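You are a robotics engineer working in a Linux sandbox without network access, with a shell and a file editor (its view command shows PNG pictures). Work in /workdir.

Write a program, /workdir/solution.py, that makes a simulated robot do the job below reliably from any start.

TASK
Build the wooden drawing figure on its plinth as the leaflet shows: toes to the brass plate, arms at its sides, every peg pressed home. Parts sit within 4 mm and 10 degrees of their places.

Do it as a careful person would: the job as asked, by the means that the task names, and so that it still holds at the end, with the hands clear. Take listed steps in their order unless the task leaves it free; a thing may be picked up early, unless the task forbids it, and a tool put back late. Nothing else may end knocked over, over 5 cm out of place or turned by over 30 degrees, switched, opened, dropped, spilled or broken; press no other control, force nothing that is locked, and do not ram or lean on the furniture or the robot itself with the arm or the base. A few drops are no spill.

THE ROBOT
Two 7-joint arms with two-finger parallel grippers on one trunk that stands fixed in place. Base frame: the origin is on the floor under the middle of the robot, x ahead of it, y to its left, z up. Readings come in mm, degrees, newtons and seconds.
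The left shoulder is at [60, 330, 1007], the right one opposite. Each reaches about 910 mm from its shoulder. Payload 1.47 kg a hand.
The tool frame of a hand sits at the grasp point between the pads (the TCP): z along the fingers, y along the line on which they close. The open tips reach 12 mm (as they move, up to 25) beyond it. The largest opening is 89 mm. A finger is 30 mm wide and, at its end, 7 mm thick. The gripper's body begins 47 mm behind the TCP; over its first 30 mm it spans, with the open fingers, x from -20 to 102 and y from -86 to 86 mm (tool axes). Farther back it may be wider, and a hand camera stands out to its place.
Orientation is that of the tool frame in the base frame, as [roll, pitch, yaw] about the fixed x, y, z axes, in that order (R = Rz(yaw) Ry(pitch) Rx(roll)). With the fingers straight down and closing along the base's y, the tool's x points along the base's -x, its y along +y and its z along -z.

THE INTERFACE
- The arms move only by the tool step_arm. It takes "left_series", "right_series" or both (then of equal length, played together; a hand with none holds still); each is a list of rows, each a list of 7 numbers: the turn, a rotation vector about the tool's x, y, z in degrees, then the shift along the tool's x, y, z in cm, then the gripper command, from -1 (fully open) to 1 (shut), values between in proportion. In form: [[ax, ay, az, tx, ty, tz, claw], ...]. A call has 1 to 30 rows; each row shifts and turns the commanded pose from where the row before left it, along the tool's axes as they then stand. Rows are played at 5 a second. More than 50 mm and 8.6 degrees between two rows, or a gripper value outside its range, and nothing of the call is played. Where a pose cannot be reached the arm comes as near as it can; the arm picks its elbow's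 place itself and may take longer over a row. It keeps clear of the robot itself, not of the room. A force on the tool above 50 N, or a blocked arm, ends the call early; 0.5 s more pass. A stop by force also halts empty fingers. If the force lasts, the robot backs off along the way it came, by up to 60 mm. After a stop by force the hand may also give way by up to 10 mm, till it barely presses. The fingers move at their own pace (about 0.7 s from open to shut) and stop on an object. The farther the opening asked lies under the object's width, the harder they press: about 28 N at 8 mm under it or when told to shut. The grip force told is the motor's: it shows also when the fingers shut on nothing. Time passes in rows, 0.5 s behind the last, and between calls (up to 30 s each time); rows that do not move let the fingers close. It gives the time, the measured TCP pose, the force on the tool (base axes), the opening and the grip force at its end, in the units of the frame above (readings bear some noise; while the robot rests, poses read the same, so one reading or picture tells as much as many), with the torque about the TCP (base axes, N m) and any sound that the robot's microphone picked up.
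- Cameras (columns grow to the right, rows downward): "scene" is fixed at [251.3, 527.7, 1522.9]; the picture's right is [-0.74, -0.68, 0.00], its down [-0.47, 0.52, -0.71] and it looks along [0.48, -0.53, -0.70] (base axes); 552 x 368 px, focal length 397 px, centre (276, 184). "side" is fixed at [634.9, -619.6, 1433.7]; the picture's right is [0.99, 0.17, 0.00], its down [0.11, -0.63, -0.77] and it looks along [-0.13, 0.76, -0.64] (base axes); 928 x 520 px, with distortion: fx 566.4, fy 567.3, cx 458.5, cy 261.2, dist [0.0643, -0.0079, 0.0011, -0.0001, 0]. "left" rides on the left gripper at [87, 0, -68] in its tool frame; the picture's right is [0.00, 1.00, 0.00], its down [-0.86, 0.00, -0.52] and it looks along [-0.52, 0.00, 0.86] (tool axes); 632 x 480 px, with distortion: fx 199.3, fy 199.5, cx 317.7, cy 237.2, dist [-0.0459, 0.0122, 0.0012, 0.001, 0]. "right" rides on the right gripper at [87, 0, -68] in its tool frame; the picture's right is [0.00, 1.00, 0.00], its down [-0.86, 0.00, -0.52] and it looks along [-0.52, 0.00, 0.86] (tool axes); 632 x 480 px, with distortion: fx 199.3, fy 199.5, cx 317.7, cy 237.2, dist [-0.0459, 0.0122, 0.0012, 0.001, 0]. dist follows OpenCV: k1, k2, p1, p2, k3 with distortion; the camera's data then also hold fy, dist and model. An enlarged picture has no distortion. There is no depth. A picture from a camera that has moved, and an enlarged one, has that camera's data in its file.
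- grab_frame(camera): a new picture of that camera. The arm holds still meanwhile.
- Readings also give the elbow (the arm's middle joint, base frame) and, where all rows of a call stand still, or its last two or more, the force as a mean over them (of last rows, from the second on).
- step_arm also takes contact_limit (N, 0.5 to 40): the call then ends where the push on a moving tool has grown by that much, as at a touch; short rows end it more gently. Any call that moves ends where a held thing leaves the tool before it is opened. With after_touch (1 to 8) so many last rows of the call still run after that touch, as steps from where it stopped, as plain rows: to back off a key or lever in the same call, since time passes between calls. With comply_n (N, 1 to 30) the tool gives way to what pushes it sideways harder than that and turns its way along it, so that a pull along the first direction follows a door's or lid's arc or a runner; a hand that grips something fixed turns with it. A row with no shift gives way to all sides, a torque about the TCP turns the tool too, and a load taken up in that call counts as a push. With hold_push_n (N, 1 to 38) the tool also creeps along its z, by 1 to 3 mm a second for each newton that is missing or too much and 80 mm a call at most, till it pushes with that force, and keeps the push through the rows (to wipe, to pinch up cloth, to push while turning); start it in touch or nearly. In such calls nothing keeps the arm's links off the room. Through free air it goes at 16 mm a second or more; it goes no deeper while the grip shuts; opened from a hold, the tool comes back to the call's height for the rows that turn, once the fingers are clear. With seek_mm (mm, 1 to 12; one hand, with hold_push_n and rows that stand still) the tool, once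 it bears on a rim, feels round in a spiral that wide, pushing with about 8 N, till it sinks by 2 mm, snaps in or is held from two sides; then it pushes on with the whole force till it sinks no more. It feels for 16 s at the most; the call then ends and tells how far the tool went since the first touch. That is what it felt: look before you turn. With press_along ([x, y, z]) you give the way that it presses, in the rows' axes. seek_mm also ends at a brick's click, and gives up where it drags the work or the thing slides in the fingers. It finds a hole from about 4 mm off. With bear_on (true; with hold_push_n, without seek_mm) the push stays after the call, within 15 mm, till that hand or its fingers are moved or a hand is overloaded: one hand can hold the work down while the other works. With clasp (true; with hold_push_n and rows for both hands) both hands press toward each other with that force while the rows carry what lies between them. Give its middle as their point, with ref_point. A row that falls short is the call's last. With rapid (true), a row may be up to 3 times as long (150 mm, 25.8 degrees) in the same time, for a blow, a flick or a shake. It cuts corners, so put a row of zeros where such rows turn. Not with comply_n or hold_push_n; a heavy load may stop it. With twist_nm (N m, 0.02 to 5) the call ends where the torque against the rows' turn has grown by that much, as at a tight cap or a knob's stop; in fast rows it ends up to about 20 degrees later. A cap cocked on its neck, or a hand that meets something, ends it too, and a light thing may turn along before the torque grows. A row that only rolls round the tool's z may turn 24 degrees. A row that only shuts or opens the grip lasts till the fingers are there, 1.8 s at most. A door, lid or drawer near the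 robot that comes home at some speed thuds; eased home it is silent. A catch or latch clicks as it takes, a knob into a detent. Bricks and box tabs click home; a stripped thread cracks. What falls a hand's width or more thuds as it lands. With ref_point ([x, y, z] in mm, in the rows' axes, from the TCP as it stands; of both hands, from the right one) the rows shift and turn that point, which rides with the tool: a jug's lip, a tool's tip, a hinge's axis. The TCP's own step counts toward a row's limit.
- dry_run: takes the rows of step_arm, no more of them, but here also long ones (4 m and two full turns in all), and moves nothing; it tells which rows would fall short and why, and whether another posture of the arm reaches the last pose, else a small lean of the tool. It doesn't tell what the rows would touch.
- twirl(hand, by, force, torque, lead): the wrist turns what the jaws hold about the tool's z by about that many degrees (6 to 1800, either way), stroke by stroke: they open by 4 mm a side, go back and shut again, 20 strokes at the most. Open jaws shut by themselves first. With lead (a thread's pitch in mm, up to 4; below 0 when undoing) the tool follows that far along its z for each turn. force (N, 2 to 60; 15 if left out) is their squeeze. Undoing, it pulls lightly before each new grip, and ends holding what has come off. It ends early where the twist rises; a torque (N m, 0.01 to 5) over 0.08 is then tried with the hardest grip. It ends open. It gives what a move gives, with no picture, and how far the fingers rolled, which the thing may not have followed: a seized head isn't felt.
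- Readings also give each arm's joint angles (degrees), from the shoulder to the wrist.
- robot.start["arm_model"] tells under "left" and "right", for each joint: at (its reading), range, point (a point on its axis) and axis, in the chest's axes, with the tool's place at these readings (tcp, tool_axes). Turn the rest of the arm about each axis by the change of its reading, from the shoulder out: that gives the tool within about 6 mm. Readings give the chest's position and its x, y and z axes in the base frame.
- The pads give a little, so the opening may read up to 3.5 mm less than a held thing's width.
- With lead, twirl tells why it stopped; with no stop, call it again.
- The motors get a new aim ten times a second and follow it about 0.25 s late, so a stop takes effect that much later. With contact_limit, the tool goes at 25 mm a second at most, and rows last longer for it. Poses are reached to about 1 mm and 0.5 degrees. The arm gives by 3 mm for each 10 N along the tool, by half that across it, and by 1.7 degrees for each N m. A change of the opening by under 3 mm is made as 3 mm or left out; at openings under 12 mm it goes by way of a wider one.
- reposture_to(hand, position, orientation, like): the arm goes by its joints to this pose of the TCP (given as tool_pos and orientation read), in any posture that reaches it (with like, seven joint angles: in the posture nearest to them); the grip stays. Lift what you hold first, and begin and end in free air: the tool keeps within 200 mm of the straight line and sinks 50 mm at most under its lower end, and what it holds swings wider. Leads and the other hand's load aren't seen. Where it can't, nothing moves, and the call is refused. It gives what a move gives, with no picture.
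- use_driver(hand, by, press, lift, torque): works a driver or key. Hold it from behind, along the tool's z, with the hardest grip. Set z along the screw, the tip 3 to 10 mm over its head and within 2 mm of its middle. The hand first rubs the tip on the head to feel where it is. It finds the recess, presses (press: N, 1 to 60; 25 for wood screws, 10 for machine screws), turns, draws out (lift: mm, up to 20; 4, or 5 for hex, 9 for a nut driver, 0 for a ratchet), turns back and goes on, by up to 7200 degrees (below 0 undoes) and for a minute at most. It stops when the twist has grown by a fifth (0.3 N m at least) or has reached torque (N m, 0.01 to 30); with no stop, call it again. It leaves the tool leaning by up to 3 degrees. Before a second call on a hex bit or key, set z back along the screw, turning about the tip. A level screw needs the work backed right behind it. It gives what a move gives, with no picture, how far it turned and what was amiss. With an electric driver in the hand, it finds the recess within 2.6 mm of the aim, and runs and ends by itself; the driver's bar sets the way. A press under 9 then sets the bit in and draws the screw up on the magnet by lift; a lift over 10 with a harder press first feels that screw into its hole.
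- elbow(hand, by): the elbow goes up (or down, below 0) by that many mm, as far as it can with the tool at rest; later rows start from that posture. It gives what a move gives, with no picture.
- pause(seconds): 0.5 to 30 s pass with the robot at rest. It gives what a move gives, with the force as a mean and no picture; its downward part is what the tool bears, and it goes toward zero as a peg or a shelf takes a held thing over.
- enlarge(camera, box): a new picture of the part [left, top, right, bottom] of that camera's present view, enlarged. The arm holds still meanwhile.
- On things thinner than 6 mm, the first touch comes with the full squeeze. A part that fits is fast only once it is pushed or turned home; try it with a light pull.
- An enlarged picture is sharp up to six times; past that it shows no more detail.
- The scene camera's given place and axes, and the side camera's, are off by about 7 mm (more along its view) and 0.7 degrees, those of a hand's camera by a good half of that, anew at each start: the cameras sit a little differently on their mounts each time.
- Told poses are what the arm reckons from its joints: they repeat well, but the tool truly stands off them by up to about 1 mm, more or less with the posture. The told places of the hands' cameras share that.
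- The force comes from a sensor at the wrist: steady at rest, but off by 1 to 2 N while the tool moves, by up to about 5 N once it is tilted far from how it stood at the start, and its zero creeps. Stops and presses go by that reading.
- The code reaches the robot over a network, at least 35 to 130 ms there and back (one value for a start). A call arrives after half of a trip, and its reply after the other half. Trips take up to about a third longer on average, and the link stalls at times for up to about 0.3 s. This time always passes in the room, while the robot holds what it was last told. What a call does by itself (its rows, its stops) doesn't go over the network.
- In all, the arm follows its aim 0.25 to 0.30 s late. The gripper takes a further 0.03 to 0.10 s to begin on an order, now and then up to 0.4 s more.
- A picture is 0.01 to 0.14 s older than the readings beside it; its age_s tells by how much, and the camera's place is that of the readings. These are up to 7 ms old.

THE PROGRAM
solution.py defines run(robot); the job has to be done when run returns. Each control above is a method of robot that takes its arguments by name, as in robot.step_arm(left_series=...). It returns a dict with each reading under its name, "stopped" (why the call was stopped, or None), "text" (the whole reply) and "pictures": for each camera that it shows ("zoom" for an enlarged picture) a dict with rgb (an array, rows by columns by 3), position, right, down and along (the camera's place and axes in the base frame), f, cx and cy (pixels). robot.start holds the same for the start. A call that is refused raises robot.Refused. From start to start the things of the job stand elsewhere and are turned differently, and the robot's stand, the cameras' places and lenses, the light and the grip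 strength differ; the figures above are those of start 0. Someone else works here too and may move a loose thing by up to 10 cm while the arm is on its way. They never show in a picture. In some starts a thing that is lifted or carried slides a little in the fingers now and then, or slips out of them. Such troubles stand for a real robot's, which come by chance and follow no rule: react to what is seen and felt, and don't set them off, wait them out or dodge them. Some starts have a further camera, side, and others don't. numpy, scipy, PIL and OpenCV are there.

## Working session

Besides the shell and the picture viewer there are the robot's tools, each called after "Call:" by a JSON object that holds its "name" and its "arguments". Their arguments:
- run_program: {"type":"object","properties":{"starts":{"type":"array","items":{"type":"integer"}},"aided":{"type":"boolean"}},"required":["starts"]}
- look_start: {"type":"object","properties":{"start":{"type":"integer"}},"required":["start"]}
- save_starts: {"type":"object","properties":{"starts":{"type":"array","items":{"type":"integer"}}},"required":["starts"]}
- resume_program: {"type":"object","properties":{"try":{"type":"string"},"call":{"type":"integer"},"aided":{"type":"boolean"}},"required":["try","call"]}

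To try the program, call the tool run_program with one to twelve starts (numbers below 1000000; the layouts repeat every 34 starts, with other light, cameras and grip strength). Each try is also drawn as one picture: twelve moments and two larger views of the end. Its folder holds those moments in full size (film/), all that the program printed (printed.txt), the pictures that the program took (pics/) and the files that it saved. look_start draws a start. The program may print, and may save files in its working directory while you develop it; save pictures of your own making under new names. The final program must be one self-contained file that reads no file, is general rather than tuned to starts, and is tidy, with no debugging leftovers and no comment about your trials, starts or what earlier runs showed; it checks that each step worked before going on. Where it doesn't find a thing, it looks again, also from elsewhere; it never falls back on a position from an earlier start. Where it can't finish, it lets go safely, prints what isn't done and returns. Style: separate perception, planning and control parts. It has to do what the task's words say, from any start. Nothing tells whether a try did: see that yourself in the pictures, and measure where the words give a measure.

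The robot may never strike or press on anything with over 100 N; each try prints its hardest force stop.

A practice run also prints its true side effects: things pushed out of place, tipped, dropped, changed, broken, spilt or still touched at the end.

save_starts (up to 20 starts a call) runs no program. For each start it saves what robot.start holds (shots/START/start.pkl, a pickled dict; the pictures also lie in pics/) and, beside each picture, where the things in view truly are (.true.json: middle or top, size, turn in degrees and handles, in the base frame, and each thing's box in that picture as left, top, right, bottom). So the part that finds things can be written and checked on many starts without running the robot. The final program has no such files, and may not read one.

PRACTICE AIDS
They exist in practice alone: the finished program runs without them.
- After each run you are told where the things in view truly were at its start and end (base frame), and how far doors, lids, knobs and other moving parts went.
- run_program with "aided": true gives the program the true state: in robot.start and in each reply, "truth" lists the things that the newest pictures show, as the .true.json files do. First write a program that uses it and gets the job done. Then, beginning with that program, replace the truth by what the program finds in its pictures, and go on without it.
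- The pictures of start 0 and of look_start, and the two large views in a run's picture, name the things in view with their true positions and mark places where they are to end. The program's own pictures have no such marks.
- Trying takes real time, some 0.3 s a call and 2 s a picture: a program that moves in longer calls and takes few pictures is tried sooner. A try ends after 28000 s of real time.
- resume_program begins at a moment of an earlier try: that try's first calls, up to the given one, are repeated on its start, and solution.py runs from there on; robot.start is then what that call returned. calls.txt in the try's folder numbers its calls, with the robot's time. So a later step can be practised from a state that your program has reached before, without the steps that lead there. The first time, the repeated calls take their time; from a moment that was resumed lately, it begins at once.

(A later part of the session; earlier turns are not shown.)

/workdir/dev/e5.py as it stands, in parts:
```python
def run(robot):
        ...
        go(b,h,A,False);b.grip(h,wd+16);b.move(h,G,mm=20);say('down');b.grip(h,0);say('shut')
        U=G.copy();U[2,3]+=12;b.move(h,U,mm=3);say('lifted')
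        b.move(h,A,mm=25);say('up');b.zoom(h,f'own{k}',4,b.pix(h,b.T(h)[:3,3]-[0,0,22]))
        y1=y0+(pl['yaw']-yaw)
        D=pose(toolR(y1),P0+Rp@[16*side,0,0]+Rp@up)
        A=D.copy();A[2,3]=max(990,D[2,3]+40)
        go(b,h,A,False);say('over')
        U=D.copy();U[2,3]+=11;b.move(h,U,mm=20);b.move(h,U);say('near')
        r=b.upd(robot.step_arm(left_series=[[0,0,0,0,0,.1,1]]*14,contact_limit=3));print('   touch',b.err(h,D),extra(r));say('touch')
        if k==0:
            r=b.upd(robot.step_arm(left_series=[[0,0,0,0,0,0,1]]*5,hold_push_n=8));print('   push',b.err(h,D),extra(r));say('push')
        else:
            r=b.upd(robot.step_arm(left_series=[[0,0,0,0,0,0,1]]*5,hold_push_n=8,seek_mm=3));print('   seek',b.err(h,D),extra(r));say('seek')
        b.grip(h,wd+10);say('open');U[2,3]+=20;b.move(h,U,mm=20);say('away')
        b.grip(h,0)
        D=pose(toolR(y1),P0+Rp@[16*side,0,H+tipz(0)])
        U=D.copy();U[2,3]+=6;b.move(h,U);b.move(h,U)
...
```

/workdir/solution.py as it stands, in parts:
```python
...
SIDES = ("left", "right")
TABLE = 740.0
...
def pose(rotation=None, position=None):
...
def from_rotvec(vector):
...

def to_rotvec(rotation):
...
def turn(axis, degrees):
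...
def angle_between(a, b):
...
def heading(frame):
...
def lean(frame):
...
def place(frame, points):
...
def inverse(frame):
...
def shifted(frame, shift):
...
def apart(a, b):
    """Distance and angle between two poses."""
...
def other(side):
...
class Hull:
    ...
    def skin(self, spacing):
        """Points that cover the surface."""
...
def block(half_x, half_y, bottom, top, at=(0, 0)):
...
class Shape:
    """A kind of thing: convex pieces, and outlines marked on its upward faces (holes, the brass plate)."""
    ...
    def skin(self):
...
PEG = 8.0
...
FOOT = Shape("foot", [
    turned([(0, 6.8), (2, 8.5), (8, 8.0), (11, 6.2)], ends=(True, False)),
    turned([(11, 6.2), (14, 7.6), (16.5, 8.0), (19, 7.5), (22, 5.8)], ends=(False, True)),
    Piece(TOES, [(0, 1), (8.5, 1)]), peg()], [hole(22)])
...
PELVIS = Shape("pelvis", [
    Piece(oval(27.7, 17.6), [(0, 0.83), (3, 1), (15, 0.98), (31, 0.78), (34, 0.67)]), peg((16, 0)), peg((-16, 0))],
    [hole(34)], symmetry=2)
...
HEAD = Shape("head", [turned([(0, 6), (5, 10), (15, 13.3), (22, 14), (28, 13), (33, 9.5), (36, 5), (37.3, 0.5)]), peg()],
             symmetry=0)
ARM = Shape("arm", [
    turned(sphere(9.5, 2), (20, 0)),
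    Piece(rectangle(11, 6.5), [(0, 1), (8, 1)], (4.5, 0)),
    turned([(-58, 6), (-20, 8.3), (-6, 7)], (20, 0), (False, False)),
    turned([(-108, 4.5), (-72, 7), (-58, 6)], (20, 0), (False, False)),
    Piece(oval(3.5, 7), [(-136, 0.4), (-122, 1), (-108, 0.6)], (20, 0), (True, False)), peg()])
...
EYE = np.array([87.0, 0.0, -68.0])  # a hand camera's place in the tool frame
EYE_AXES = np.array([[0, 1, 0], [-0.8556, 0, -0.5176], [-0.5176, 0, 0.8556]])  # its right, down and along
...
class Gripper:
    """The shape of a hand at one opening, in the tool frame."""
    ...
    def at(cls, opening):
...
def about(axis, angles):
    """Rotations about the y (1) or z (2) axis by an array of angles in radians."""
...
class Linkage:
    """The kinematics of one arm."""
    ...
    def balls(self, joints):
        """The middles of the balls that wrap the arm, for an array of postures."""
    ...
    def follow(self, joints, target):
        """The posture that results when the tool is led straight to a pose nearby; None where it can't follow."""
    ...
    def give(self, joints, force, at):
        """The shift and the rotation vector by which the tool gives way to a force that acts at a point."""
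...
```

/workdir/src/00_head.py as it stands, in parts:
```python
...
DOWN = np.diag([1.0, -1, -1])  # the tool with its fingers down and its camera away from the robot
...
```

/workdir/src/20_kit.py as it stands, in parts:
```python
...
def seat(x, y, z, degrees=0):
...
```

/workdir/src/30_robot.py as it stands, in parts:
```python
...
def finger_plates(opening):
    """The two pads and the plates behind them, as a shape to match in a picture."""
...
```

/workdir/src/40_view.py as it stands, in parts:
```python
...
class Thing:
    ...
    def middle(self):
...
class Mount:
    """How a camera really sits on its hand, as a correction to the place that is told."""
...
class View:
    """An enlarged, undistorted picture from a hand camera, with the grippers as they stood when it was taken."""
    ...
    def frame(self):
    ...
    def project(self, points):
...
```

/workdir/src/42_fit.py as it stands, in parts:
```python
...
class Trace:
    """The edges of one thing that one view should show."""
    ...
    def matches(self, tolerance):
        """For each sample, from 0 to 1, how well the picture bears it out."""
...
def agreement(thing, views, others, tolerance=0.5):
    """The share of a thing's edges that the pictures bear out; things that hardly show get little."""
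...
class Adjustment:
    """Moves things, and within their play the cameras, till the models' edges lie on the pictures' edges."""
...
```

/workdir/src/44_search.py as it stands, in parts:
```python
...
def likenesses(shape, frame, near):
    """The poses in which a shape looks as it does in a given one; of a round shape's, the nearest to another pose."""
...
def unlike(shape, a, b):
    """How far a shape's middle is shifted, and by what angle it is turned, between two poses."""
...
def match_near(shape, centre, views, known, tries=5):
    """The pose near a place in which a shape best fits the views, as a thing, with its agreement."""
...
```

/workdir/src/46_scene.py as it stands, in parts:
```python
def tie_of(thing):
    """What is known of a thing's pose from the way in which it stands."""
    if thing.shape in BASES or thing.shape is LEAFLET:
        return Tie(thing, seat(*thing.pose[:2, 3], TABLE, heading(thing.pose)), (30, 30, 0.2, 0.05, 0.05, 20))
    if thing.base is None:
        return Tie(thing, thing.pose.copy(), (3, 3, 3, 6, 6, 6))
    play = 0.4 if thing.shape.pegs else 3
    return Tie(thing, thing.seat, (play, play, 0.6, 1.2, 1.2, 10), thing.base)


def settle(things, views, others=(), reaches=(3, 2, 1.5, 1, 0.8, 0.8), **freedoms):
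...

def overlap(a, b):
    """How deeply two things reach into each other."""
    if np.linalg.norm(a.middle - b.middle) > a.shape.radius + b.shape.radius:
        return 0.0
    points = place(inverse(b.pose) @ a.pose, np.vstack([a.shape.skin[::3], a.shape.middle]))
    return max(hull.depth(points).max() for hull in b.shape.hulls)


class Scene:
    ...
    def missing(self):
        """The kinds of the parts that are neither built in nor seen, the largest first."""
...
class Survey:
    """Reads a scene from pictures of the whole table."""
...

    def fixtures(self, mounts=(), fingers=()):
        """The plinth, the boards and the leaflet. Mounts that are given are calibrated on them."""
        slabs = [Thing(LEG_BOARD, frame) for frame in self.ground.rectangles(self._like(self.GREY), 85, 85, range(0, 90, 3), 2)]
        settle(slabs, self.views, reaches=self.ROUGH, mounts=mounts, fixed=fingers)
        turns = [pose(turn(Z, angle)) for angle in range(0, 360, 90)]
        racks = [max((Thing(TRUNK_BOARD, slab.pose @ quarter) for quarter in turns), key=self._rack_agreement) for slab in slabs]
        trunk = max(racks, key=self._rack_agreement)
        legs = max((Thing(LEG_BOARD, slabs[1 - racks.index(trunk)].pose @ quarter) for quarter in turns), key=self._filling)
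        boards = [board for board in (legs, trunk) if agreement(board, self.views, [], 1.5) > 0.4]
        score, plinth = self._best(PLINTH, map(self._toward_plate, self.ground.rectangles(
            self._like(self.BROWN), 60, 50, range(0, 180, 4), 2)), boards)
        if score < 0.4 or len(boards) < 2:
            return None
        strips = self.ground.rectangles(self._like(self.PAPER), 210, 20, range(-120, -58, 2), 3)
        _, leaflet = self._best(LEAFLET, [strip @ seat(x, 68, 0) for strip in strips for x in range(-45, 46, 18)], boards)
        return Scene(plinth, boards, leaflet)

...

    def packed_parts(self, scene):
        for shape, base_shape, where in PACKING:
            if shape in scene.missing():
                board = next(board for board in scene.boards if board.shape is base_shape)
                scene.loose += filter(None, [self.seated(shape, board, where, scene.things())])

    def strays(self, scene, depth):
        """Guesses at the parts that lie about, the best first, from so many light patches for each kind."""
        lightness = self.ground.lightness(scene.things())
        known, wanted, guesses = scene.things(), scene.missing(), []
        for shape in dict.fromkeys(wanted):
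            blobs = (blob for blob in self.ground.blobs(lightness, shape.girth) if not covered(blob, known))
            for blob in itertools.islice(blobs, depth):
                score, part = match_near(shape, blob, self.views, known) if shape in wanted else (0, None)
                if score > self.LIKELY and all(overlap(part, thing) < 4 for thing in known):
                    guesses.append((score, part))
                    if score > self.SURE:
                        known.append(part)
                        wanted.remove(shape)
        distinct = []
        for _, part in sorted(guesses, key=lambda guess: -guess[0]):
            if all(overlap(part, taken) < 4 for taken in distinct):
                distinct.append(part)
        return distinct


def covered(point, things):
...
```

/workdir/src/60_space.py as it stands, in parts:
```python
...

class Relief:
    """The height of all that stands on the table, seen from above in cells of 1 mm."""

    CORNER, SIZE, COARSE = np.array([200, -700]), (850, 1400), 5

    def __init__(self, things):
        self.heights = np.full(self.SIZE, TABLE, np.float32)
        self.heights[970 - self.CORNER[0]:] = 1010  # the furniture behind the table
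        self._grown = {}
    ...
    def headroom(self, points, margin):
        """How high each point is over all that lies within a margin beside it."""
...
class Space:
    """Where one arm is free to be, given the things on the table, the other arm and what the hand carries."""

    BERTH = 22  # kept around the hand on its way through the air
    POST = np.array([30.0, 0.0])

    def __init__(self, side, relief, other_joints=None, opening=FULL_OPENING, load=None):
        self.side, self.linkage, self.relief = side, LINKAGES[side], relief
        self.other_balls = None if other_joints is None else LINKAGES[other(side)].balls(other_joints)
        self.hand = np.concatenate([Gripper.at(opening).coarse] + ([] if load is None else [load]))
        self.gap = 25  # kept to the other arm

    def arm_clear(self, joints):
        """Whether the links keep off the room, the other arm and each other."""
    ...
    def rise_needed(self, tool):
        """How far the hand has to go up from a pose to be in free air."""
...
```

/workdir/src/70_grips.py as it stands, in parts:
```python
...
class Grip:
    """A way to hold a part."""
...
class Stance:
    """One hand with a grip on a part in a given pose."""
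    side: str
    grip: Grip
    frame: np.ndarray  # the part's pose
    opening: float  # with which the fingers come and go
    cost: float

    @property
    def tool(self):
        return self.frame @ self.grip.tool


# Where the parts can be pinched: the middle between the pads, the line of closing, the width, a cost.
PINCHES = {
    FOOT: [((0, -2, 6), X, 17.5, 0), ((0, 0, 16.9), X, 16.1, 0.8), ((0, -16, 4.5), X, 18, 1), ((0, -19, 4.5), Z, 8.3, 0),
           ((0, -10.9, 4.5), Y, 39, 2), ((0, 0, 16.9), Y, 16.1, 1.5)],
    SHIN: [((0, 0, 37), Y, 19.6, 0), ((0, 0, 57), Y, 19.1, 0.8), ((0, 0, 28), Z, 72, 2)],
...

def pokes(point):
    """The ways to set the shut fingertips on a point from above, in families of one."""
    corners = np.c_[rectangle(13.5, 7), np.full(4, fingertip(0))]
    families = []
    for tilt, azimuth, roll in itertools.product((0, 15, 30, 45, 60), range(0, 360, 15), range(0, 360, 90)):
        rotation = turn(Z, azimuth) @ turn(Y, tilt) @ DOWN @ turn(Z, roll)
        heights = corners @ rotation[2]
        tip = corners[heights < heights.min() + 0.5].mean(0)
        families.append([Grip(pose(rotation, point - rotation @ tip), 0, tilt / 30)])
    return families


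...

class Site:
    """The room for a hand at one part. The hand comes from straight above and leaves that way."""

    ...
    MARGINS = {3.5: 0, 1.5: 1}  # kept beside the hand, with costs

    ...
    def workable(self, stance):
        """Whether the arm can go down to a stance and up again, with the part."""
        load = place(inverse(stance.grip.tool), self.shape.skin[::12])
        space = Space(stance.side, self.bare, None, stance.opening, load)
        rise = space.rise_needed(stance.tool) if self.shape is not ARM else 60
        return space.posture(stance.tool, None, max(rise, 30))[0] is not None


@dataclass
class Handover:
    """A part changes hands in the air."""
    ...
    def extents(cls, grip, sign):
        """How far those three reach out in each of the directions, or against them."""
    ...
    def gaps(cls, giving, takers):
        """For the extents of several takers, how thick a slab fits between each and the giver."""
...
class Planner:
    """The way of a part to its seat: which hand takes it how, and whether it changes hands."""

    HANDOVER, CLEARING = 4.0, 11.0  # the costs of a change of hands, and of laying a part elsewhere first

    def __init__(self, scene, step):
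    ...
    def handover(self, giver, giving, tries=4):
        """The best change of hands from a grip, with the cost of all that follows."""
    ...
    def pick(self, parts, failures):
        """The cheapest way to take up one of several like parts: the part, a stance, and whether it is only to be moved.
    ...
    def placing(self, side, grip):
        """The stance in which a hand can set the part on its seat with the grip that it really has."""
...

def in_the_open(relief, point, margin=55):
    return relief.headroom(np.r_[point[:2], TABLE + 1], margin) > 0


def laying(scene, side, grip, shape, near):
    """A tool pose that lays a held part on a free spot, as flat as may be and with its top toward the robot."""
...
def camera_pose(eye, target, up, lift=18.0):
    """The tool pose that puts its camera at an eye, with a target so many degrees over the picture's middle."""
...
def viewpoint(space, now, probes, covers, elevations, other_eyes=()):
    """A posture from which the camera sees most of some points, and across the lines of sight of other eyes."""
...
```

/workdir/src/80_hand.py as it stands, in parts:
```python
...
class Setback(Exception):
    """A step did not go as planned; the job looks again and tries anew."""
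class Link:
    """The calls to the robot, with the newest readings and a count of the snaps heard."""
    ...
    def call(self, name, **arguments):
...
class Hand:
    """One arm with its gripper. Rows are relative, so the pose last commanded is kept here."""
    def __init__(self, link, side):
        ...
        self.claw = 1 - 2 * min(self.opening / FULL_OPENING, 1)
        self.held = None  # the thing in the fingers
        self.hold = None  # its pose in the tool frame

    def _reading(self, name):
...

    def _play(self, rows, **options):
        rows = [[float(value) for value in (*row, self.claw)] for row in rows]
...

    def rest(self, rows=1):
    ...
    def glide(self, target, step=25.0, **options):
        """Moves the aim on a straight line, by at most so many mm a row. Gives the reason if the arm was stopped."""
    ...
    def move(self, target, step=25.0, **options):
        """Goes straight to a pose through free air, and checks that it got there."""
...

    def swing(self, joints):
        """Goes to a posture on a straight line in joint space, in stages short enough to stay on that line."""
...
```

```bash
cd /workdir; python3 - <<'E'
p='/workdir/src/46_scene.py';s=open(p).read()
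s=s.replace('''    play = 0.4 if thing.shape.pegs else 3
    return Tie(thing, thing.seat, (play, play, 0.6, 1.2, 1.2, 10), thing.base)
''','''    play = 0.4 + 0.003 * thing.seat[2, 3] if thing.shape.pegs else 3
    return Tie(thing, thing.seat, (play, play, 0.6, 1.2, 1.2, 10 if thing.shape.symmetry else 0.2), thing.base)
''')
s=s.replace('''def overlap(a, b):''','''def recheck(part, views, others):
    """Refits a loose part close to where it was seen before, and gives its agreement."""
    tilt = 3 if part.base is None else 1
    tie = Tie(part, part.pose.copy(), (2.5, 2.5, 0.6, tilt, tilt, 6), axes=part.pose[:3, :3].T)
    Adjustment([part], views, others, [tie]).run((4, 3, 2, 1.5, 1, 0.8))
    return agreement(part, views, others, 0.6)


def fit_held(part, tool, views, others):
    """Refits a part in the fingers, where it may have slid, and gives its agreement. The first view sets the frame."""
    def fit(frame, slide, reaches):
        trial = Thing(part.shape, frame)
        tie = Tie(trial, frame.copy(), (slide, 0.3 * slide, slide, slide, 2 * slide, slide), axes=frame[:3, :3].T @ tool[:3, :3])
        Adjustment([trial], views, others, [tie], loose_views=views[1:]).run(reaches)
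        return agreement(trial, views, others, 0.6), trial.pose

    found = [fit(part.pose, 2, (3, 2, 1.5, 1, 0.8, 0.8))]
    if found[0][0] < 0.7:
        pinch = tool @ pose(None, 16 * Z)
        for angle, slide in itertools.product((0, -14, 14), (0, 5)):
            moved = shifted(pinch @ pose(turn(Y, angle)) @ inverse(pinch) @ part.pose, -slide * Z)
            found.append(fit(moved, 5, (6, 5, 4, 3, 2, 1.5, 1, 0.8, 0.8)))
    score, part.pose = max(found, key=lambda pair: pair[0] + 0.05 * (pair is found[0]))
    return score


def fit_figure(scene, views, carried=()):
    """Refits the figure to close views. The first view sets the frame; parts that are carried help to match the rest."""
    plinth, parts = scene.plinth, list(scene.figure.values())[1:]
    ties = [Tie(plinth, plinth.pose.copy(), (3, 3, 0.8, 0.05, 0.05, 1.5))] + [tie_of(part) for part in parts]
    ties += [Tie(part, part.pose.copy(), (1, 1, 1, 1.5, 1.5, 1.5)) for part in carried]
    things = [plinth, *parts, *carried]
    Adjustment(things, views, scene.things(things), ties, loose_views=views[1:]).run((4, 3, 2, 1.5, 1, 0.8, 0.8))


def overlap(a, b):''')
open(p,'w').write(s)

p='/workdir/src/70_grips.py';s=open(p).read()
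s=s.replace('''        load = place(inverse(stance.grip.tool), self.shape.skin[::12])
        space = Space(stance.side, self.bare, None, stance.opening, load)
        rise = space.rise_needed(stance.tool) if self.shape is not ARM else 60
        return space.posture(stance.tool, None, max(rise, 30))[0] is not None
''','''        load = place(inverse(stance.grip.tool), self.shape.skin[::12])
        space = Space(stance.side, self.bare, None, stance.opening, load)
        outside = shifted(stance.tool, doorstep(self.shape, self.frame))
        if self.shape is ARM and self.bare.headroom(place(outside, Gripper.at(stance.opening).points), 7).min() < 0:
            return False
        return all(space.posture(tool, None, rise)[0] is not None
                   for tool, rise in ((stance.tool, 45), (outside, space.rise_needed(outside))))
''')
s=s.replace('''class Site:
''','''def doorstep(shape, frame):
    """The shift from a part's seat to where its straight way there begins. A hanging arm comes from the side."""
    return (PEG + 16) * Z + (38 * frame[:3, 0] if shape is ARM and lean(frame) < 10 else 0)


class Site:
''')
open(p,'w').write(s)

p='/workdir/src/80_hand.py';s=open(p).read()
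s=s.replace('''        self.held = None  # the thing in the fingers
        self.hold = None  # its pose in the tool frame
''','''        self.shape = None  # of the part in the fingers
        self.hold = None  # how it is held
''')
s=s.replace('''    def _play(self''','''    @property
    def part(self):
        """The part in the fingers, where it is now."""
        return Thing(self.shape, self.tool @ inverse(self.hold.tool))

    def holds(self, width):
        return width - 5 < self.opening < width + 2.5

    def _play(self''')
s=s.replace('''    def swing(self''','''    def creep(self, target, limit=4.0, step=4.0):
        """Goes slowly toward a pose, allowing for the way the arm now stands off its aim, and stops at a touch."""
        offset = np.clip(self.aim[:3, 3] - self.tool[:3, 3], -1.5, 1.5)
        return self.glide(shifted(target, offset), step, contact_limit=limit)

    def press(self, at, unloaded, limit, deepest):
        """Pushes straight down on a point, harder and harder till a snap is heard. Tells whether there was one.

        The arm gives under the load, so its aim is set ahead by that much and the tool stays over the point."""
        path, snaps, lever = self.tool, self.link.snaps, at - self.tool[:3, 3]
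        for _ in range(24):
            force = self.force - unloaded
            if self.link.snaps > snaps or force[2] > limit or self.tool[2, 3] < deepest:
                break
            touching = force[2] > 1.2
            path[:3, 3] = np.r_[path[:2, 3] + 0.15 * force[:2] * touching, self.tool[2, 3] - 1.6 * (not touching)]
            shift, spin = self.linkage.give(self.joints, (force[2] + 3) * touching * Z, self.tool[:3, 3] + lever)
            if self.glide(pose(from_rotvec(-spin) @ path[:3, :3], path[:3, 3] - shift)):
                break
        path[2, 3] = self.tool[2, 3]
        self.glide(path, 4)
        return self.link.snaps > snaps

    def swing(self''')
open(p,'w').write(s)
E
cat > src/85_rig.py <<'E'


class Rig:
    """Both arms with their cameras: travels through free air and takes pictures."""

    # For the left camera, and mirrored for the right one: the eye, what it looks at, and which way is up.
    TOUR = np.array([((400, 70, 1060), (630, 200, 750), Z), ((670, 60, 1085), (620, 70, 750), -Y),
                     ((640, 320, 1085), (615, 260, 750), X), ((430, 420, 1060), (620, 170, 750), Z)])
    MIRRORS = {"left": np.array([1, 1, 1]), "right": np.array([1, -1, 1])}

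    def __init__(self, robot):
        self.link = Link(robot)
        self.hands = {side: Hand(self.link, side) for side in SIDES}
        self.mounts = {side: Mount() for side in SIDES}
        self.lenses = {side: {key: robot.start["pictures"][side][key] for key in ("f", "cx", "cy")} for side in SIDES}
        self.relief = Relief(UNSEEN)
        self.random = np.random.default_rng(0)

    def space(self, side, alone=False):
        hand, partner = self.hands[side], self.hands[other(side)]
        load = place(inverse(hand.hold.tool), hand.shape.skin[::12]) if hand.shape else None
        space = Space(side, self.relief, None if alone else partner.joints, hand.opening, load)
        if not alone:
            present = gaps(hand.linkage.balls(hand.joints), Linkage.RADII, space.other_balls, Linkage.RADII).min()
            space.gap = min(space.gap, present - 3)
        return space

    def withdraw(self, side):
        """Lifts a hand straight up into free air."""
        hand = self.hands[side]
        rise = self.space(side).rise_needed(hand.aim)
        if rise > 1:
            hand.move(shifted(hand.aim, rise * Z))

    def park(self, side):
        hand, parked = self.hands[side], pose(DOWN @ turn(Y, 20), self.MIRRORS[side] * (350, 380, 1100))
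        if apart(hand.tool, parked)[0] > 10:
            self.travel(side, self.space(side, alone=True).posture(parked)[0], make_way=False)

    def travel(self, side, joints, make_way=True, beyond=()):
        """Goes through free air to a posture. The other arm makes way, also for the postures that are to follow."""
        if joints is None:
            raise Setback(f"the {side} arm has no posture for its next place")
        hand = self.hands[side]
        self.withdraw(side)
        if make_way:
            space = self.space(side)
            space.gap = Space.GAP
            if not space.arm_clear(np.vstack([np.linspace(hand.joints, joints, 30)[1:], *beyond])).all():
                self.park(other(side))
        route = self.space(side).route(hand.joints, joints, self.random)
        if route is None:
            raise Setback(f"the {side} arm found no free way")
        for posture in route:
            hand.swing(posture)

    def come_over(self, side, tool, least=0.0):
        """Brings a hand into free air straight over a pose, in a posture from which it can go down to it."""
        hand, space = self.hands[side], self.space(side, alone=True)
        joints, _ = space.posture(tool, hand.joints, max(space.rise_needed(tool), least))
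        below = None if joints is None else hand.linkage.follow(joints, tool)
        self.travel(side, joints, beyond=[] if below is None else [below])

    def observe(self, side, probes, covers, elevations, span, other_eyes=()):
        """Takes a camera to where it sees some points well, and a picture from there; None where there is no such place."""
        space = self.space(side)
        space.gap = Space.GAP + 15
        partner = self.hands[other(side)]
        covers = covers + [Thing(Gripper.at(partner.opening), partner.tool)]
        joints = viewpoint(space, self.hands[side].joints, probes, covers, elevations, other_eyes)
        if joints is None:
            return None
        self.travel(side, joints, make_way=False)
        self.hands[side].rest()
        return self.picture(side, probes.mean(0), span)

    def picture(self, side, centre, span):
        """An enlarged picture that is so many mm high around a point."""
        lens = self.lenses[side]
        right, down, along = EYE_AXES @ (place(inverse(self.hands[side].tool), centre) - EYE)
        pixel = np.array([lens["cx"], lens["cy"]]) + lens["f"] * np.array([right, down]) / along
        return self._enlarged(side, pixel, 480 * along / (lens["f"] * span))

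    def _enlarged(self, side, pixel, zoom):
        size = np.array([632, 480])
        half = size / 2 / np.clip(zoom, 1.2, 6)
        pixel = np.clip(pixel, half, size - half)
        reply = self.link.call("enlarge", camera=side, box=np.r_[pixel - half, pixel + half].tolist())
        grippers = [Thing(Gripper.at(hand.opening), hand.tool) for hand in self.hands.values()]
        return View(reply["pictures"]["zoom"], self.mounts[side], grippers)

    def fingers(self, side):
        """A hand's fingers and a view of them, which shows how the camera sits."""
        hand = self.hands[side]
        hand.grip(40)
        view = self._enlarged(side, (self.lenses[side]["cx"], 300), 3)
        return Thing(finger_plates(hand.opening), hand.tool), view

    def tour(self, spread):
        """Views of the whole table, from places that stray from the usual ones by about a spread."""
        views = []
        for side in SIDES:
            self.park(other(side))
            for eye, target, up in self.TOUR * self.MIRRORS[side]:
                eye = eye + spread * self.random.uniform(-1, 1, 3)
                space = self.space(side)
                for drawn in (0, 0.15, 0.3, 0.45):
                    tool = camera_pose(eye + drawn * (space.linkage.shoulder - eye) * (1, 1, 0), target, up)
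                    rise = space.rise_needed(tool)
                    tool = camera_pose(place(tool, EYE) + 1.3 * rise * Z, target, up)
                    joints = None if space.rise_needed(tool) else space.posture(tool, self.hands[side].joints)[0]
                    if joints is not None:
                        self.travel(side, joints)
                        self.hands[side].rest()
                        views.append(self._enlarged(side, (self.lenses[side]["cx"], 172), 1.9))
                        break
        return views
E
cat > src/90_job.py <<'E'


class Job:
    """Builds the figure step by step, checking each move, and tries anew after a setback."""

    TRIES = 12  # for each step
    SEEN = 0.4  # the agreement from which a part counts as being where it is expected

    def __init__(self, robot):
        self.rig = Rig(robot)
        self.hands = self.rig.hands
        self.scene = None
        self.pressed = {"plinth"}  # the places whose pegs are home
        self.doubts = []  # parts that may have moved a little
        self.lost = True  # whether the whole table has to be looked over
        self.surveys = 0
        self.failed_grips = []

    def run(self):
        for shape in dict.fromkeys(step.shape for step in STEPS):
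            steps, self.failed_grips = [step for step in STEPS if step.shape is shape], []
            for _ in range(self.TRIES * len(steps)):
                try:
                    self.update(steps)
                    waiting = [step for step in steps if step.name not in self.pressed]
                    self.advance(max(waiting, key=self._urgency))
                except Setback as setback:
                    print(f"{shape.name}: {setback}")
                    self.recover()
                if all(step.name in self.pressed for step in steps):
                    break
            else:
                break
        self.finish()

    def _urgency(self, step):
        """Of two like steps, one that is begun comes first, then the one farther from the robot."""
        return step.name in self.scene.figure, self.scene.target(step)[0, 3]

    def advance(self, step):
        if step.name not in self.scene.figure:
            planner = Planner(self.scene, step)
            parts = [part for part in self.scene.loose if part.shape is step.shape]
            if not parts:
                raise Setback("it was not found")
            part, stance, only_move = planner.pick(parts, self.failed_grips)
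            if part is None:
                self.lost = True
                raise Setback("there is no way to take it")
            hand = self.pick_up(part, stance, only_move)
            if only_move:
                return self.lay_down(hand)
            self.insert(*self.ready_to_place(hand, step), step)
        if step.name not in self.pressed:
            self.press_from_above(step)
        print(f"{step.name}: pressed home")

    # ---- looking

    def _map(self, without=()):
        self.rig.relief = Relief(self.scene.things(without))

    def update(self, steps):
        """Brings the scene up to date as far as is needed."""
        while self.doubts and not self.lost:
            part = self.doubts.pop()
            self.lost = not self.inspect(part.middle, [part.shape])
        if not self.lost:
            wanted = any(step.name not in self.scene.figure for step in steps)
            self.lost = wanted and not any(part.shape is steps[0].shape for part in self.scene.loose)
        if self.lost:
            self.survey()
        self._map()

    def survey(self):
        """Looks over the whole table and then closely at each part that seems to lie about."""
        rig, before = self.rig, self.scene
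        rig.relief = Relief(UNSEEN + (before.things() if before else []))
        views = rig.tour(min(25 * self.surveys, 60))
        self.surveys += 1
        calibration = {} if before else dict(mounts=rig.mounts.values(), fixed=[rig.fingers(side) for side in SIDES])
        survey = Survey(views)
        scene = survey.fixtures(**calibration)
        if scene is None:
            raise Setback("the plinth or a board was not found")
        survey.known_parts(scene, before, self.pressed)
        settle(scene.things(), views, loose_views=views, **calibration)
        self.scene, self.doubts, self.lost = scene, [], False
        self._map()
        for guess in survey.strays(scene, 10):
            if scene.missing() and not covered(guess.middle, scene.loose):
                self.inspect(guess.middle, scene.missing())

    def inspect(self, point, shapes):
        """Looks at a place from two sides, and enters the part that lies there in the scene."""
        rig, known, views = self.rig, self.scene.things(), []
        probes = point + 9 * np.array([X, -X, Y, -Y, Z])
        span = 50 + 2.2 * max(shape.radius for shape in shapes)
        for side in SIDES if point[1] > 0 else SIDES[::-1]:
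            rig.park(other(side))
            while len(views) < 2:
                view = rig.observe(side, probes, known, (40, 55, 70), span, [view.eye for view in views])
                if view is None:
                    break
                views.append(view)
            if len(views) == 2:
                break
        score, part = max((match_near(shape, point, views, known) for shape in set(shapes)), key=lambda pair: pair[0])
        if score < 0.6 or any(overlap(part, thing) > 3 for thing in known):
            return False
        self.scene.loose.append(part)
        self._map()
        return True

    def measure_hold(self, hand, views):
        """Finds how the part really sits in the fingers."""
        part = hand.part
        if not hand.holds(hand.hold.width) and hand.opening < 3:
            raise Setback("it slipped out of the fingers")
        if fit_held(part, hand.tool, views, self.scene.things()) < self.SEEN:
            raise Setback("it does not show in the fingers")
        hand.hold.tool = inverse(part.pose) @ hand.tool

    def _own_view(self, hand):
        part = hand.part
        centre = part.middle if hand.shape is not ARM else place(part.pose, (12, 0, -20))
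        return self.rig.picture(hand.side, centre, min(2 * hand.shape.radius, 80) + 35)

    # ---- handling

    def pick_up(self, part, stance, rough):
        rig, hand, expected = self.rig, self.hands[stance.side], part.pose
        rig.withdraw(hand.side)
        hand.grip(stance.opening)
        rig.come_over(hand.side, stance.tool, 40)
        hand.rest()
        view = rig.picture(hand.side, part.middle, 2 * part.shape.radius + 35)
        self.scene.loose.remove(part)
        self.doubts.append(part)
        score = recheck(part, [view], self.scene.things())
        distance, angle = unlike(part.shape, part.pose, expected)
        if score < self.SEEN or distance > 3.5 or angle > 10:
            raise Setback("it is not where it was seen")
        tool = corrected(stance.tool, part.pose @ inverse(expected))
        self.failed_grips.append(stance.grip)
        hand.move(shifted(tool, (hand.aim[2, 3] - tool[2, 3]) * Z))
        if hand.creep(tool, 5):
            if hand.tool[2, 3] > tool[2, 3] + 2:
                raise Setback("the fingers met something on their way down")
            hand.glide(shifted(hand.aim, 1.5 * Z))
        hand.grip(0)
        if not (hand.holds(stance.grip.width) or rough and hand.opening > 0.5 * stance.grip.width):
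            hand.grip(stance.opening)
            raise Setback("the fingers did not take it as planned")
        hand.shape, hand.hold = part.shape, Grip(stance.grip.tool, stance.grip.width)
        self.doubts.remove(part)
        self._map()
        if hand.glide(shifted(hand.aim, (PEG + 4) * Z), 4, contact_limit=12):
            raise Setback("it did not come up freely")
        if part.shape is ARM:
            hand.move(shifted(tool, doorstep(ARM, part.pose)))
        rig.withdraw(hand.side)
        if hand.opening < 3:
            raise Setback("it slipped out of the fingers")
        if rough:
            self.failed_grips.pop()
        return hand

    def lay_down(self, hand):
        """Lays the held part on a free spot of the table, where it is looked at anew."""
        tool = laying(self.scene, hand.side, hand.hold, hand.shape, hand.tool[:3, 3])
        if tool is None:
            raise Setback("there is no free spot for it")
        self.rig.come_over(hand.side, tool)
        if hand.creep(tool):
            hand.glide(shifted(hand.aim, 1.0 * Z))
        self.doubts.append(hand.part)
        self.let_go(hand, 10)
        self.rig.withdraw(hand.side)

    @staticmethod
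    def let_go(hand, gap):
        hand.grip(max(hand.opening, hand.hold.width) + gap)
        hand.shape = hand.hold = None

    def ready_to_place(self, hand, step):
        """Passes the part to the other hand where that is needed. Gives the hand that is to place it, and its stance."""
        planner = Planner(self.scene, step)
        self.measure_hold(hand, [self._own_view(hand)])
        for _ in range(4):
            stance = planner.placing(hand.side, hand.hold)
            if stance is not None and planner.goal.workable(stance):
                return hand, stance
            meeting = planner.handover(hand.side, hand.hold)
            if meeting is None:
                break
            hand = self.hand_over(hand, meeting)
        raise Setback("it can't be placed from this grip")

    def hand_over(self, giver, meeting):
        """Gives the hand that holds the part afterwards: still the giver, if the part has slid too far for the plan."""
        rig, taker, grip = self.rig, self.hands[other(giver.side)], meeting.grip

        def grasp(back):
            return giver.part.pose @ grip.tool @ pose(None, -back * Z)

        rig.withdraw(taker.side)
        taker.grip(grip.width + Handover.GAP)
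        rig.travel(giver.side, meeting.joints[giver.side])
        rig.travel(taker.side, taker.linkage.follow(meeting.joints[taker.side], grasp(Handover.RUN_UP)), make_way=False)
        start = taker.aim
        try:
            for back in (55, 22):
                taker.move(grasp(back))
                span = min(2 * giver.shape.radius, 80) + 35
                self.measure_hold(giver, [rig.picture(taker.side, grasp(-15)[:3, 3], span), self._own_view(giver)])
                if Handover.gaps(giver.hold, Handover.extents(grip, -1)[None])[0] < 0.5:
                    return giver
            if taker.creep(grasp(0)) and apart(taker.tool, grasp(0))[0] > 1.5:
                raise Setback("the hands met before the part was reached")
            taker.grip(0)
            if not taker.holds(grip.width):
                raise Setback("the second hand did not take it")
            taker.shape, taker.hold = giver.shape, Grip(grip.tool, grip.width)
            self.let_go(giver, Handover.GAP - 3)
            giver.move(giver.aim @ pose(None, -Handover.RUN_UP * Z))
        finally:
            if taker.shape is None:
                taker.grip(grip.width + Handover.GAP)
                taker.glide(start)
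        self.measure_hold(taker, [self._own_view(taker)])
        return taker

    # ---- building

    def _seated_tool(self, hand, step):
        """The tool pose that puts the held part into its place."""
        held = hand.part.pose
        frames = likenesses(step.shape, self.scene.target(step), held)
        return min(frames, key=lambda frame: apart(frame, held)[1]) @ hand.hold.tool

    def _sight(self, hand, step, watching):
        """Measures the held part and its place in the same pictures, from the hand's own camera and from the side."""
        rig, hole = self.rig, self.scene.target(step)[:3, 3]
        centre = (hole + hand.part.pose[:3, 3]) / 2 + 5 * Z
        span = 75 + 30 * (step.shape.radius > 25)
        views = [rig.picture(hand.side, centre, span + 15)]
        if watching:
            views.append(rig.picture(other(hand.side), centre, span))
        else:
            probes = np.vstack([hole + 7 * np.array([X, -X, Y, -Y]) + Z, place(hand.part.pose, np.outer((-7, -3, 2, 8), Z))])
            views += filter(None, [rig.observe(other(hand.side), probes, self.scene.things(), (12, 25, 40), span, [views[0].eye])])
        self.measure_hold(hand, views)
        part = hand.part
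        fit_figure(self.scene, views, [part])
        hand.hold.tool = inverse(part.pose) @ hand.tool
        if min(agreement(self.scene.figure[name], views, self.scene.things() + [part], 0.6) for name in step.bearers) < 0.3:
            self.lost = True
            raise Setback("the figure is not where it was seen")
        return len(views) > 1

    def insert(self, hand, stance, step):
        """Sets the held part's peg into its hole, presses on it and lets go."""
        rig, scene = self.rig, self.scene
        hover = shifted(stance.tool, doorstep(step.shape, stance.frame))
        rig.come_over(hand.side, hover)
        if hand.creep(hover, 6, 5):
            self.lost = True
            raise Setback("it met something over the figure")
        watching = self._sight(hand, step, False)
        for _ in range(4):
            if hand.creep(shifted(self._seated_tool(hand, step), (PEG + 3.5) * Z), 6):
                raise Setback("it met something over its place")
            self._sight(hand, step, watching)
            seated = self._seated_tool(hand, step)
            if np.linalg.norm((seated - hand.tool)[:2, 3]) > 1.5 or apart(seated, hand.tool)[1] > 2:
                continue
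            hand.rest(2)
            unloaded, snaps = hand.force, rig.link.snaps
            stopped = hand.creep(shifted(seated, 1.8 * Z), 4, 2)
            if hand.opening < 3:
                raise Setback("it slipped out of the fingers")
            if not stopped or hand.tool[2, 3] < seated[2, 3] + 5:
                break
            hand.move(shifted(hand.aim, 6 * Z))
        else:
            raise Setback("its peg did not find the hole")
        peg = scene.target(step)[:3, 3]
        pinch = place(hand.tool, 18 * Z)
        if np.linalg.norm((pinch - peg)[:2]) < 14 or step.shape is not ARM:
            hand.press(peg, unloaded, 22, seated[2, 3] - 3)
        if rig.link.snaps > snaps:
            self.pressed.add(step.name)
        part = scene.figure[step.name] = Thing(step.shape, scene.target(step), scene.plinth, step.seat)
        self.let_go(hand, stance.opening - stance.grip.width)
        self._map()
        rig.withdraw(hand.side)
        self.check(step, other(hand.side) if watching else hand.side)

    def check(self, step, side):
        """Looks whether the part of a step stands in its place, and gives how high it stands over it."""
        part = self.scene.figure[step.name]
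        views = [self.rig.picture(side, place(part.pose, 10 * Z), 100)]
        fit_figure(self.scene, views)
        if step.name not in self.pressed and agreement(part, views, self.scene.things(), 0.6) < 0.3:
            del self.scene.figure[step.name]
            self.lost = True
            raise Setback("it does not stand in its place")
        return (part.pose - self.scene.target(step))[2, 3]

    def press_from_above(self, step):
        """Presses a part home with the shut fingertips."""
        rig, scene, part = self.rig, self.scene, self.scene.figure[step.name]
        top = top_of(step.shape)
        site = Site(step.shape, part.pose, scene.things([part]))
        stances = site.stances(pokes(top + 1.5 * Z), {0: 0}, exact=True, leeway=1.0).values()
        ranked = sorted(stances, key=lambda stance: stance.cost + stance.grip.cost)
        stance = next((stance for stance in ranked if site.spaces[stance.side].posture(stance.tool, None, 40)[0] is not None), None)
        if stance is None:
            raise Setback("its top can't be reached")
        hand = self.hands[stance.side]
        rig.withdraw(hand.side)
        hand.grip(0)
        rig.come_over(hand.side, stance.tool)
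        hand.rest()
        self.check(step, hand.side)
        tool = shifted(stance.tool, place(part.pose, top) - place(stance.frame, top))
        hand.move(shifted(tool, 8 * Z))
        hand.rest(2)
        unloaded, snaps = hand.force, rig.link.snaps
        hand.creep(shifted(tool, -1 * Z), 4, 2)
        hand.press(place(part.pose, top), unloaded, 32, tool[2, 3] - 6)
        rig.withdraw(hand.side)
        if rig.link.snaps > snaps:
            self.pressed.add(step.name)
        else:
            raise Setback("no snap was heard")

    # ---- ending

    def recover(self):
        """Gets the hands empty and into free air."""
        for hand in self.hands.values():
            try:
                if hand.shape is not None and hand.opening < 3:
                    hand.shape = hand.hold = None
                    self.lost = True
                if self.scene is not None:
                    self.rig.relief = Relief(self.scene.things() + self.doubts)
                self.rig.withdraw(hand.side)
                if hand.shape is not None:
                    self.lay_down(hand)
            except Setback as setback:
                print(f"while recovering: {setback}")

    def finish(self):
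        for side in SIDES:
            try:
                self.rig.park(side)
            except Setback as setback:
                print(f"while parking: {setback}")
        undone = [step.name for step in STEPS if step.name not in self.pressed]
        print(f"Not done: {', '.join(undone)}." if undone else "The figure is built.")


def run(robot):
    Job(robot).run()
E
python3 - <<'E'
p='/workdir/src/60_space.py';s=open(p).read()
s=s.replace("        self.gap = 25  # kept to the other arm\n","        self.gap = self.GAP\n").replace("    POST = np.array","    GAP = 25  # kept to the other arm\n    POST = np.array")
s=s.replace('''class Relief:''','''# What may stand on the table before it has been seen.
UNSEEN = [Thing(Shape("unseen", [block(300, half_y, 0, height)], spacing=100), seat(x + 300, y, TABLE))
          for x, y, half_y, height in ((400, 0, 500, 100), (520, 0, 500, 180), (780, 200, 300, 270))]


class Relief:''')
open(p,'w').write(s)
p='/workdir/src/70_grips.py';s=open(p).read()
s=s.replace('''def pokes(point):''','''def top_of(shape):
    """The point of a part's top that lies over its peg."""
    entries, exits = np.array([hull.span(np.zeros(3), Z) for hull in shape.hulls]).T
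    return exits[entries < exits].max() * Z


def pokes(point):''')
s=s.replace('''def in_the_open(''','''def corrected(tool, change):
    """A tool pose that follows a part's change of place and heading, but hardly one of height and none of tilt."""
    pinch = place(tool, 18 * Z)
    shift = np.clip(place(change, pinch) - pinch, (-10, -10, -0.7), (10, 10, 0.7))
    rotation = from_rotvec(to_rotvec(change[:3, :3]) * Z) @ tool[:3, :3]
    return pose(rotation, pinch + shift - 18 * rotation[:, 2])


def in_the_open(''')
open(p,'w').write(s)
p='/workdir/src/46_scene.py';s=open(p).read()
s=s.replace("def fixtures(self, mounts=(), fingers=()):","def fixtures(self, **calibration):").replace("reaches=self.ROUGH, mounts=mounts, fixed=fingers)","reaches=self.ROUGH, **calibration)").replace("Mounts that are given are calibrated on them.","The cameras' mounts can be calibrated on them.")
s=s.replace('''    def packed_parts(self, scene):
''','''    def known_parts(self, scene, before, pressed):
        """Enters the parts that stand in the figure or on the boards, and those that still lie where they did before."""
        for step in STEPS:
            if step.name in pressed:
                scene.figure[step.name] = Thing(step.shape, scene.plinth.pose @ step.seat, scene.plinth, step.seat)
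            elif before is not None and pressed.issuperset(step.bearers):
                part = self.seated(step.shape, scene.plinth, step.seat, scene.things())
                scene.figure.update({step.name: part} if part else {})
        for part in before.loose if before else ():
            if part.base is None and recheck(Thing(part.shape, part.pose), self.views, scene.things()) > self.FOUND:
                scene.loose.append(part)
''')
open(p,'w').write(s)
E
cat > dev/dbg.py <<'E'


# ---------------- debugging (not part of the final program)
import pickle,time,traceback,os
np.set_printoptions(precision=1,suppress=True,linewidth=200)
_LOG=open('log.txt','w');_T0=time.time();_J=[None];_N=[0];_VIEWS=[]
def L(*a):
    _LOG.write('%4.0f '%(_J[0].rig.link.readings.get('time',0) if _J[0] else 0)+' '.join(('%.2f'%x if isinstance(x,float) else str(x)) for x in a)+'\n');_LOG.flush()
_print=print
def print(*a):
    L('>>',*a)
    if 'pressed home' not in a[0]: _print(*a)
def _overlay(v,things,others,tag):
    im=v.rgb.copy()
    for t in things:
        try: tr=Trace(t,v,list(things)+list(others),250)
        except Exception: continue
        if len(tr)==0: continue
        for p,q in zip(v.project(place(t.pose,tr.points)),tr.matches(.6)): cv2.circle(im,(int(p[0]*16),int(p[1]*16)),14,(0,255,0) if q>.5 else (255,0,80),-1,cv2.LINE_AA,4)
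    cv2.putText(im,'%d %s'%(v.n,tag),(5,25),0,.8,(0,255,255),2);os.makedirs('ov',exist_ok=True);cv2.imwrite('ov/%03d.jpg'%v.n,im[...,::-1])
_vi=View.__init__
def _vinit(s,picture,mount,grippers):
    _vi(s,picture,mount,grippers);s.rgb=picture['rgb'];s.n=_N[0];_N[0]+=1
    d=dict(picture);d['rgb']=cv2.imencode('.jpg',d['rgb'],[1,97])[1];J=_J[0]
    d.update(n=s.n,cam=[k for k,m in J.rig.mounts.items() if m is mount][0],tools={k:h.tool for k,h in J.hands.items()},openings={k:h.opening for k,h in J.hands.items()},truth=J.rig.link.readings.get('truth'));_VIEWS.append(d)
View.__init__=_vinit
def _dump(sc): return None if sc is None else dict(things=[(t.shape.name,t.pose.copy(),t.base is not None) for t in sc.things()],figure=list(sc.figure))
_EV=[]
def _wrap(owner,name,after=None,before=None):
    f=getattr(owner,name) if not isinstance(owner,dict) else owner[name]
    def g(*a,**k):
        pre=before(*a,**k) if before else None;t=time.process_time();r=f(*a,**k)
        if after:
            try: after(r,pre,time.process_time()-t,*a,**k)
            except Exception: L('dbg',traceback.format_exc())
        return r
    if isinstance(owner,dict): owner[name]=g
    else: setattr(owner,name,g)
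G=globals()
def _d(a,b):
    return (b[:3,3]-a[:3,3]).round(1),np.degrees(to_rotvec(b[:3,:3]@a[:3,:3].T)).round(1)
_wrap(G,'recheck',lambda r,p,t,part,views,o:(L('recheck',part.shape.name,r,*_d(p,part.pose),'v',views[0].n),len(views)<3 and _overlay(views[0],[part],o,'recheck %.2f'%r)),lambda part,*a:part.pose.copy())
def _a_held(r,p,t,part,tool,views,o):
    L('held',part.shape.name,r,*_d(inverse(tool)@p,inverse(tool)@part.pose),'v',[v.n for v in views]);_EV.append(('held',part.shape.name,p,part.pose.copy(),tool,[v.n for v in views],_dump(_J[0].scene)))
    for v in views: _overlay(v,[part],o,'held %.2f'%r)
_wrap(G,'fit_held',_a_held,lambda part,*a:part.pose.copy())
def _a_fig(r,p,t,sc,views,carried=()):
    top=list(sc.figure.values())[-2:];o=sc.things()+list(carried)
    L('figure',*_d(p,top[-1].pose),['%.2f'%agreement(x,views,o,.6) for x in top+list(carried)],'dev',*_d(sc.plinth.pose@top[-1].seat if top[-1].seat is not None else p,top[-1].pose),'v',[v.n for v in views],'cam',views[-1].correction[:3,3])
    for v in views: _overlay(v,list(sc.figure.values())+list(carried),sc.things(list(sc.figure.values())),'figure')
_wrap(G,'fit_figure',_a_fig,lambda sc,*a:list(sc.figure.values())[-1].pose.copy())
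def _a_pick(r,p,t,P,parts,f):
    part,s,mv=r
    if part is None: return L('plan NONE')
    L('PLAN',part.shape.name,'lean %.0f'%lean(part.pose),part.middle.round(),s.side,'MOVE' if mv else 'direct' if P.note[1] else 'HANDOVER','cost',float(P.note[0]),'w',float(s.grip.width),'open',float(s.opening),'tilt %.0f'%angle_between(s.tool[:3,2],-Z),'cpu %.0f'%t)
_wrap(Planner,'pick',_a_pick,lambda P,*a:_EV.append(('plan',P.shape.name,_dump(P.scene))))
_wrap(Planner,'placing',lambda r,p,t,*a:L('placing',r and (r.side,round(float(r.cost),1),r.tool[:3,2].round(1))))
def _a_match(r,p,t,shape,centre,views,known,*a,**k):
    if len(views)<4 and r[1] is not None:
        L('  match',shape.name,r[0],centre.round(),r[1].middle.round(),'lean %.0f'%lean(r[1].pose),[v.n for v in views])
        if r[0]>getattr(views[0],'best',0):
            views[0].best=r[0]
            for v in views: _overlay(v,[r[1]],known,'%s %.2f'%(shape.name,r[0]))
_wrap(G,'match_near',_a_match)
_wrap(Job,'survey',lambda r,p,t,J:(L('surveyed cpu %.0f missing'%t,[s.name for s in J.scene.missing()],'plinth',J.scene.plinth.pose[:2,3],'%.1f'%heading(J.scene.plinth.pose),'leaflet',J.scene.leaflet.pose[:2,3].round(),'%.0f'%heading(J.scene.leaflet.pose)),_EV.append(('survey',p,_N[0],_dump(J.scene)))),lambda J:_N[0])
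_wrap(Hand,'creep',lambda r,p,t,h,T,*a:L('creep',h.side,(h.tool-T)[:3,3],'F',h.force-p,r or ''),lambda h,*a:h.force)
_wrap(Hand,'grip',lambda r,p,t,h,o:o==0 and L('shut',h.side,h.opening))
_wrap(Job,'hand_over',lambda r,p,t,*a:L('handed',r.side),lambda J,g,m:L('HANDOVER',m.frame[:3,3].round(),'w',float(m.grip.width),'gap',float(Handover.gaps(g.hold,Handover.extents(m.grip,-1)[None])[0])))
_wrap(Job,'lay_down',None,lambda J,h:L('LAY'))
_hp=Hand.press
def _press(h,at,unloaded,limit,deepest):
    g=h.glide;tr=[];z0=h.tool[:3,3]
    def gl(*a,**k):
        n=h.link.snaps;r=g(*a,**k);f=h.force-unloaded;tr.append('%.1f:%.0f%s'%(h.tool[2,3]-deepest,f[2],'*'*(h.link.snaps-n)));tr_l.append(np.hypot(*f[:2]));return r
    tr_l=[];h.glide=gl
    try: r=_hp(h,at,unloaded,limit,deepest)
    finally: del h.glide
    L('press',r,*tr,'lat %.1f'%max(tr_l),(h.tool[:3,3]-z0)[:2]);return r
Hand.press=_press
_lc=Link.call
def _call(s,name,**k):
    r=_lc(s,name,**k);x=[l for l in r['text'].splitlines() if l.startswith('heard')]
    if x or (r.get('stopped') and 'contact_limit' not in k): L('   !',name,*x,r.get('stopped') or '')
    return r
Link.call=_call
def run(robot):
    J=_J[0]=Job(robot)
    try: J.run()
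    except Exception: print(traceback.format_exc())
    finally:
        pickle.dump(dict(views=_VIEWS,events=_EV,mounts={k:m.correction for k,m in J.rig.mounts.items()}),open('dump.pkl','wb'));L('real %.0f cpu %.0f'%(time.time()-_T0,time.process_time()))
E
cat > dev/mk.sh <<'E'
#!/bin/bash
cd /workdir; cat src/*.py dev/dbg.py $1 > solution.py; python3 -c "import ast;ast.parse(open('solution.py').read())" && python3 -m pyflakes solution.py 2>/dev/null | head
E
chmod +x dev/mk.sh; sed -i 's/TRIES = 12 /TRIES = 2 /' src/90_job.py; dev/mk.sh; cd /tmp && python3 -c "
exec(open('/workdir/solution.py').read());print(str([(s.name,top_of(s)) for s in (FOOT,ARM,HEAD,PELVIS)]))"
```

```text
[('foot', array([ 0.,  0., 22.])), ('arm', array([0. , 0. , 8.3])), ('head', array([ 0. ,  0. , 37.3])), ('pelvis', array([ 0.,  0., 34.]))]
```

Call:
{"name": "run_program", "arguments": {"starts": [14], "aided": true}}

```text
start 14: the program ran to its end; ended at 317 s after 213 calls; force stops 0; side effects: none; picture: runs/023_start14/film.png
truly, at the start (base frame, mm): figure plinth middle [609.0, -38.0, 749.0], turned -165.0 degrees; wooden pelvis middle [625.0, -173.0, 770.0], turned -86.0 degrees; wooden arm middle [691.0, -178.0, 840.0], turned 94.0 degrees; wooden arm middle [696.0, -237.0, 840.0], turned -86.0 degrees; wooden foot middle [551.0, 227.0, 764.0], turned -94.0 degrees; wooden shin middle [610.0, 223.0, 785.0], turned -94.0 degrees; wooden thigh middle [665.0, 220.0, 786.0], turned -94.0 degrees; wooden foot middle [546.0, 147.0, 764.0], turned -94.0 degrees; wooden shin middle [660.0, 140.0, 785.0], turned -94.0 degrees; wooden thigh middle [605.0, 143.0, 786.0], turned -94.0 degrees; waist ball middle [566.0, -162.0, 763.0], turned -86.0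 degrees; wooden chest piece middle [631.0, -257.0, 784.0], turned -86.0 degrees; wooden neck middle [570.0, -217.0, 760.0], turned -86.0 degrees; wooden head middle [574.0, -272.0, 771.0], turned -86.0 degrees; leg board middle [607.0, 183.0, 748.0], turned -94.0 degrees; figure leaflet middle [832.0, 180.0, 873.0], turned -90.0 degrees
truly, at the end (base frame, mm): figure plinth middle [609.0, -38.0, 749.0], turned -165.0 degrees; wooden pelvis middle [625.0, -173.0, 770.0], turned -86.0 degrees; wooden arm middle [691.0, -178.0, 840.0], turned 94.0 degrees; wooden arm middle [696.0, -237.0, 840.0], turned -86.0 degrees; wooden foot middle [622.0, -23.0, 765.0], turned -166.0 degrees; wooden shin middle [609.0, 223.0, 785.0], turned -94.0 degrees; wooden thigh middle [664.0, 219.0, 786.0], turned -94.0 degrees; wooden foot middle [591.0, 368.0, 749.0], turned 54.0 degrees; wooden shin middle [659.0, 139.0, 785.0], turned -94.0 degrees; wooden thigh middle [604.0, 143.0, 786.0], turned -94.0 degrees; waist ball middle [566.0, -162.0, 763.0], turned -86.0 degrees; wooden chest piece middle [631.0, -257.0, 784.0], turned -86.0 degrees; wooden neck middle [570.0, -217.0, 760.0], turned -86.0 degrees; wooden head middle [574.0, -272.0, 771.0], turned -86.0 degrees
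foot: the left arm refused a posture: it found no way there; nothing moved
foot: the figure is not where it was seen
foot: it can't be placed from this grip
Not done: left foot, left shin, right shin, left thigh, right thigh, pelvis, waist ball, chest, neck, left arm, right arm, head.
```

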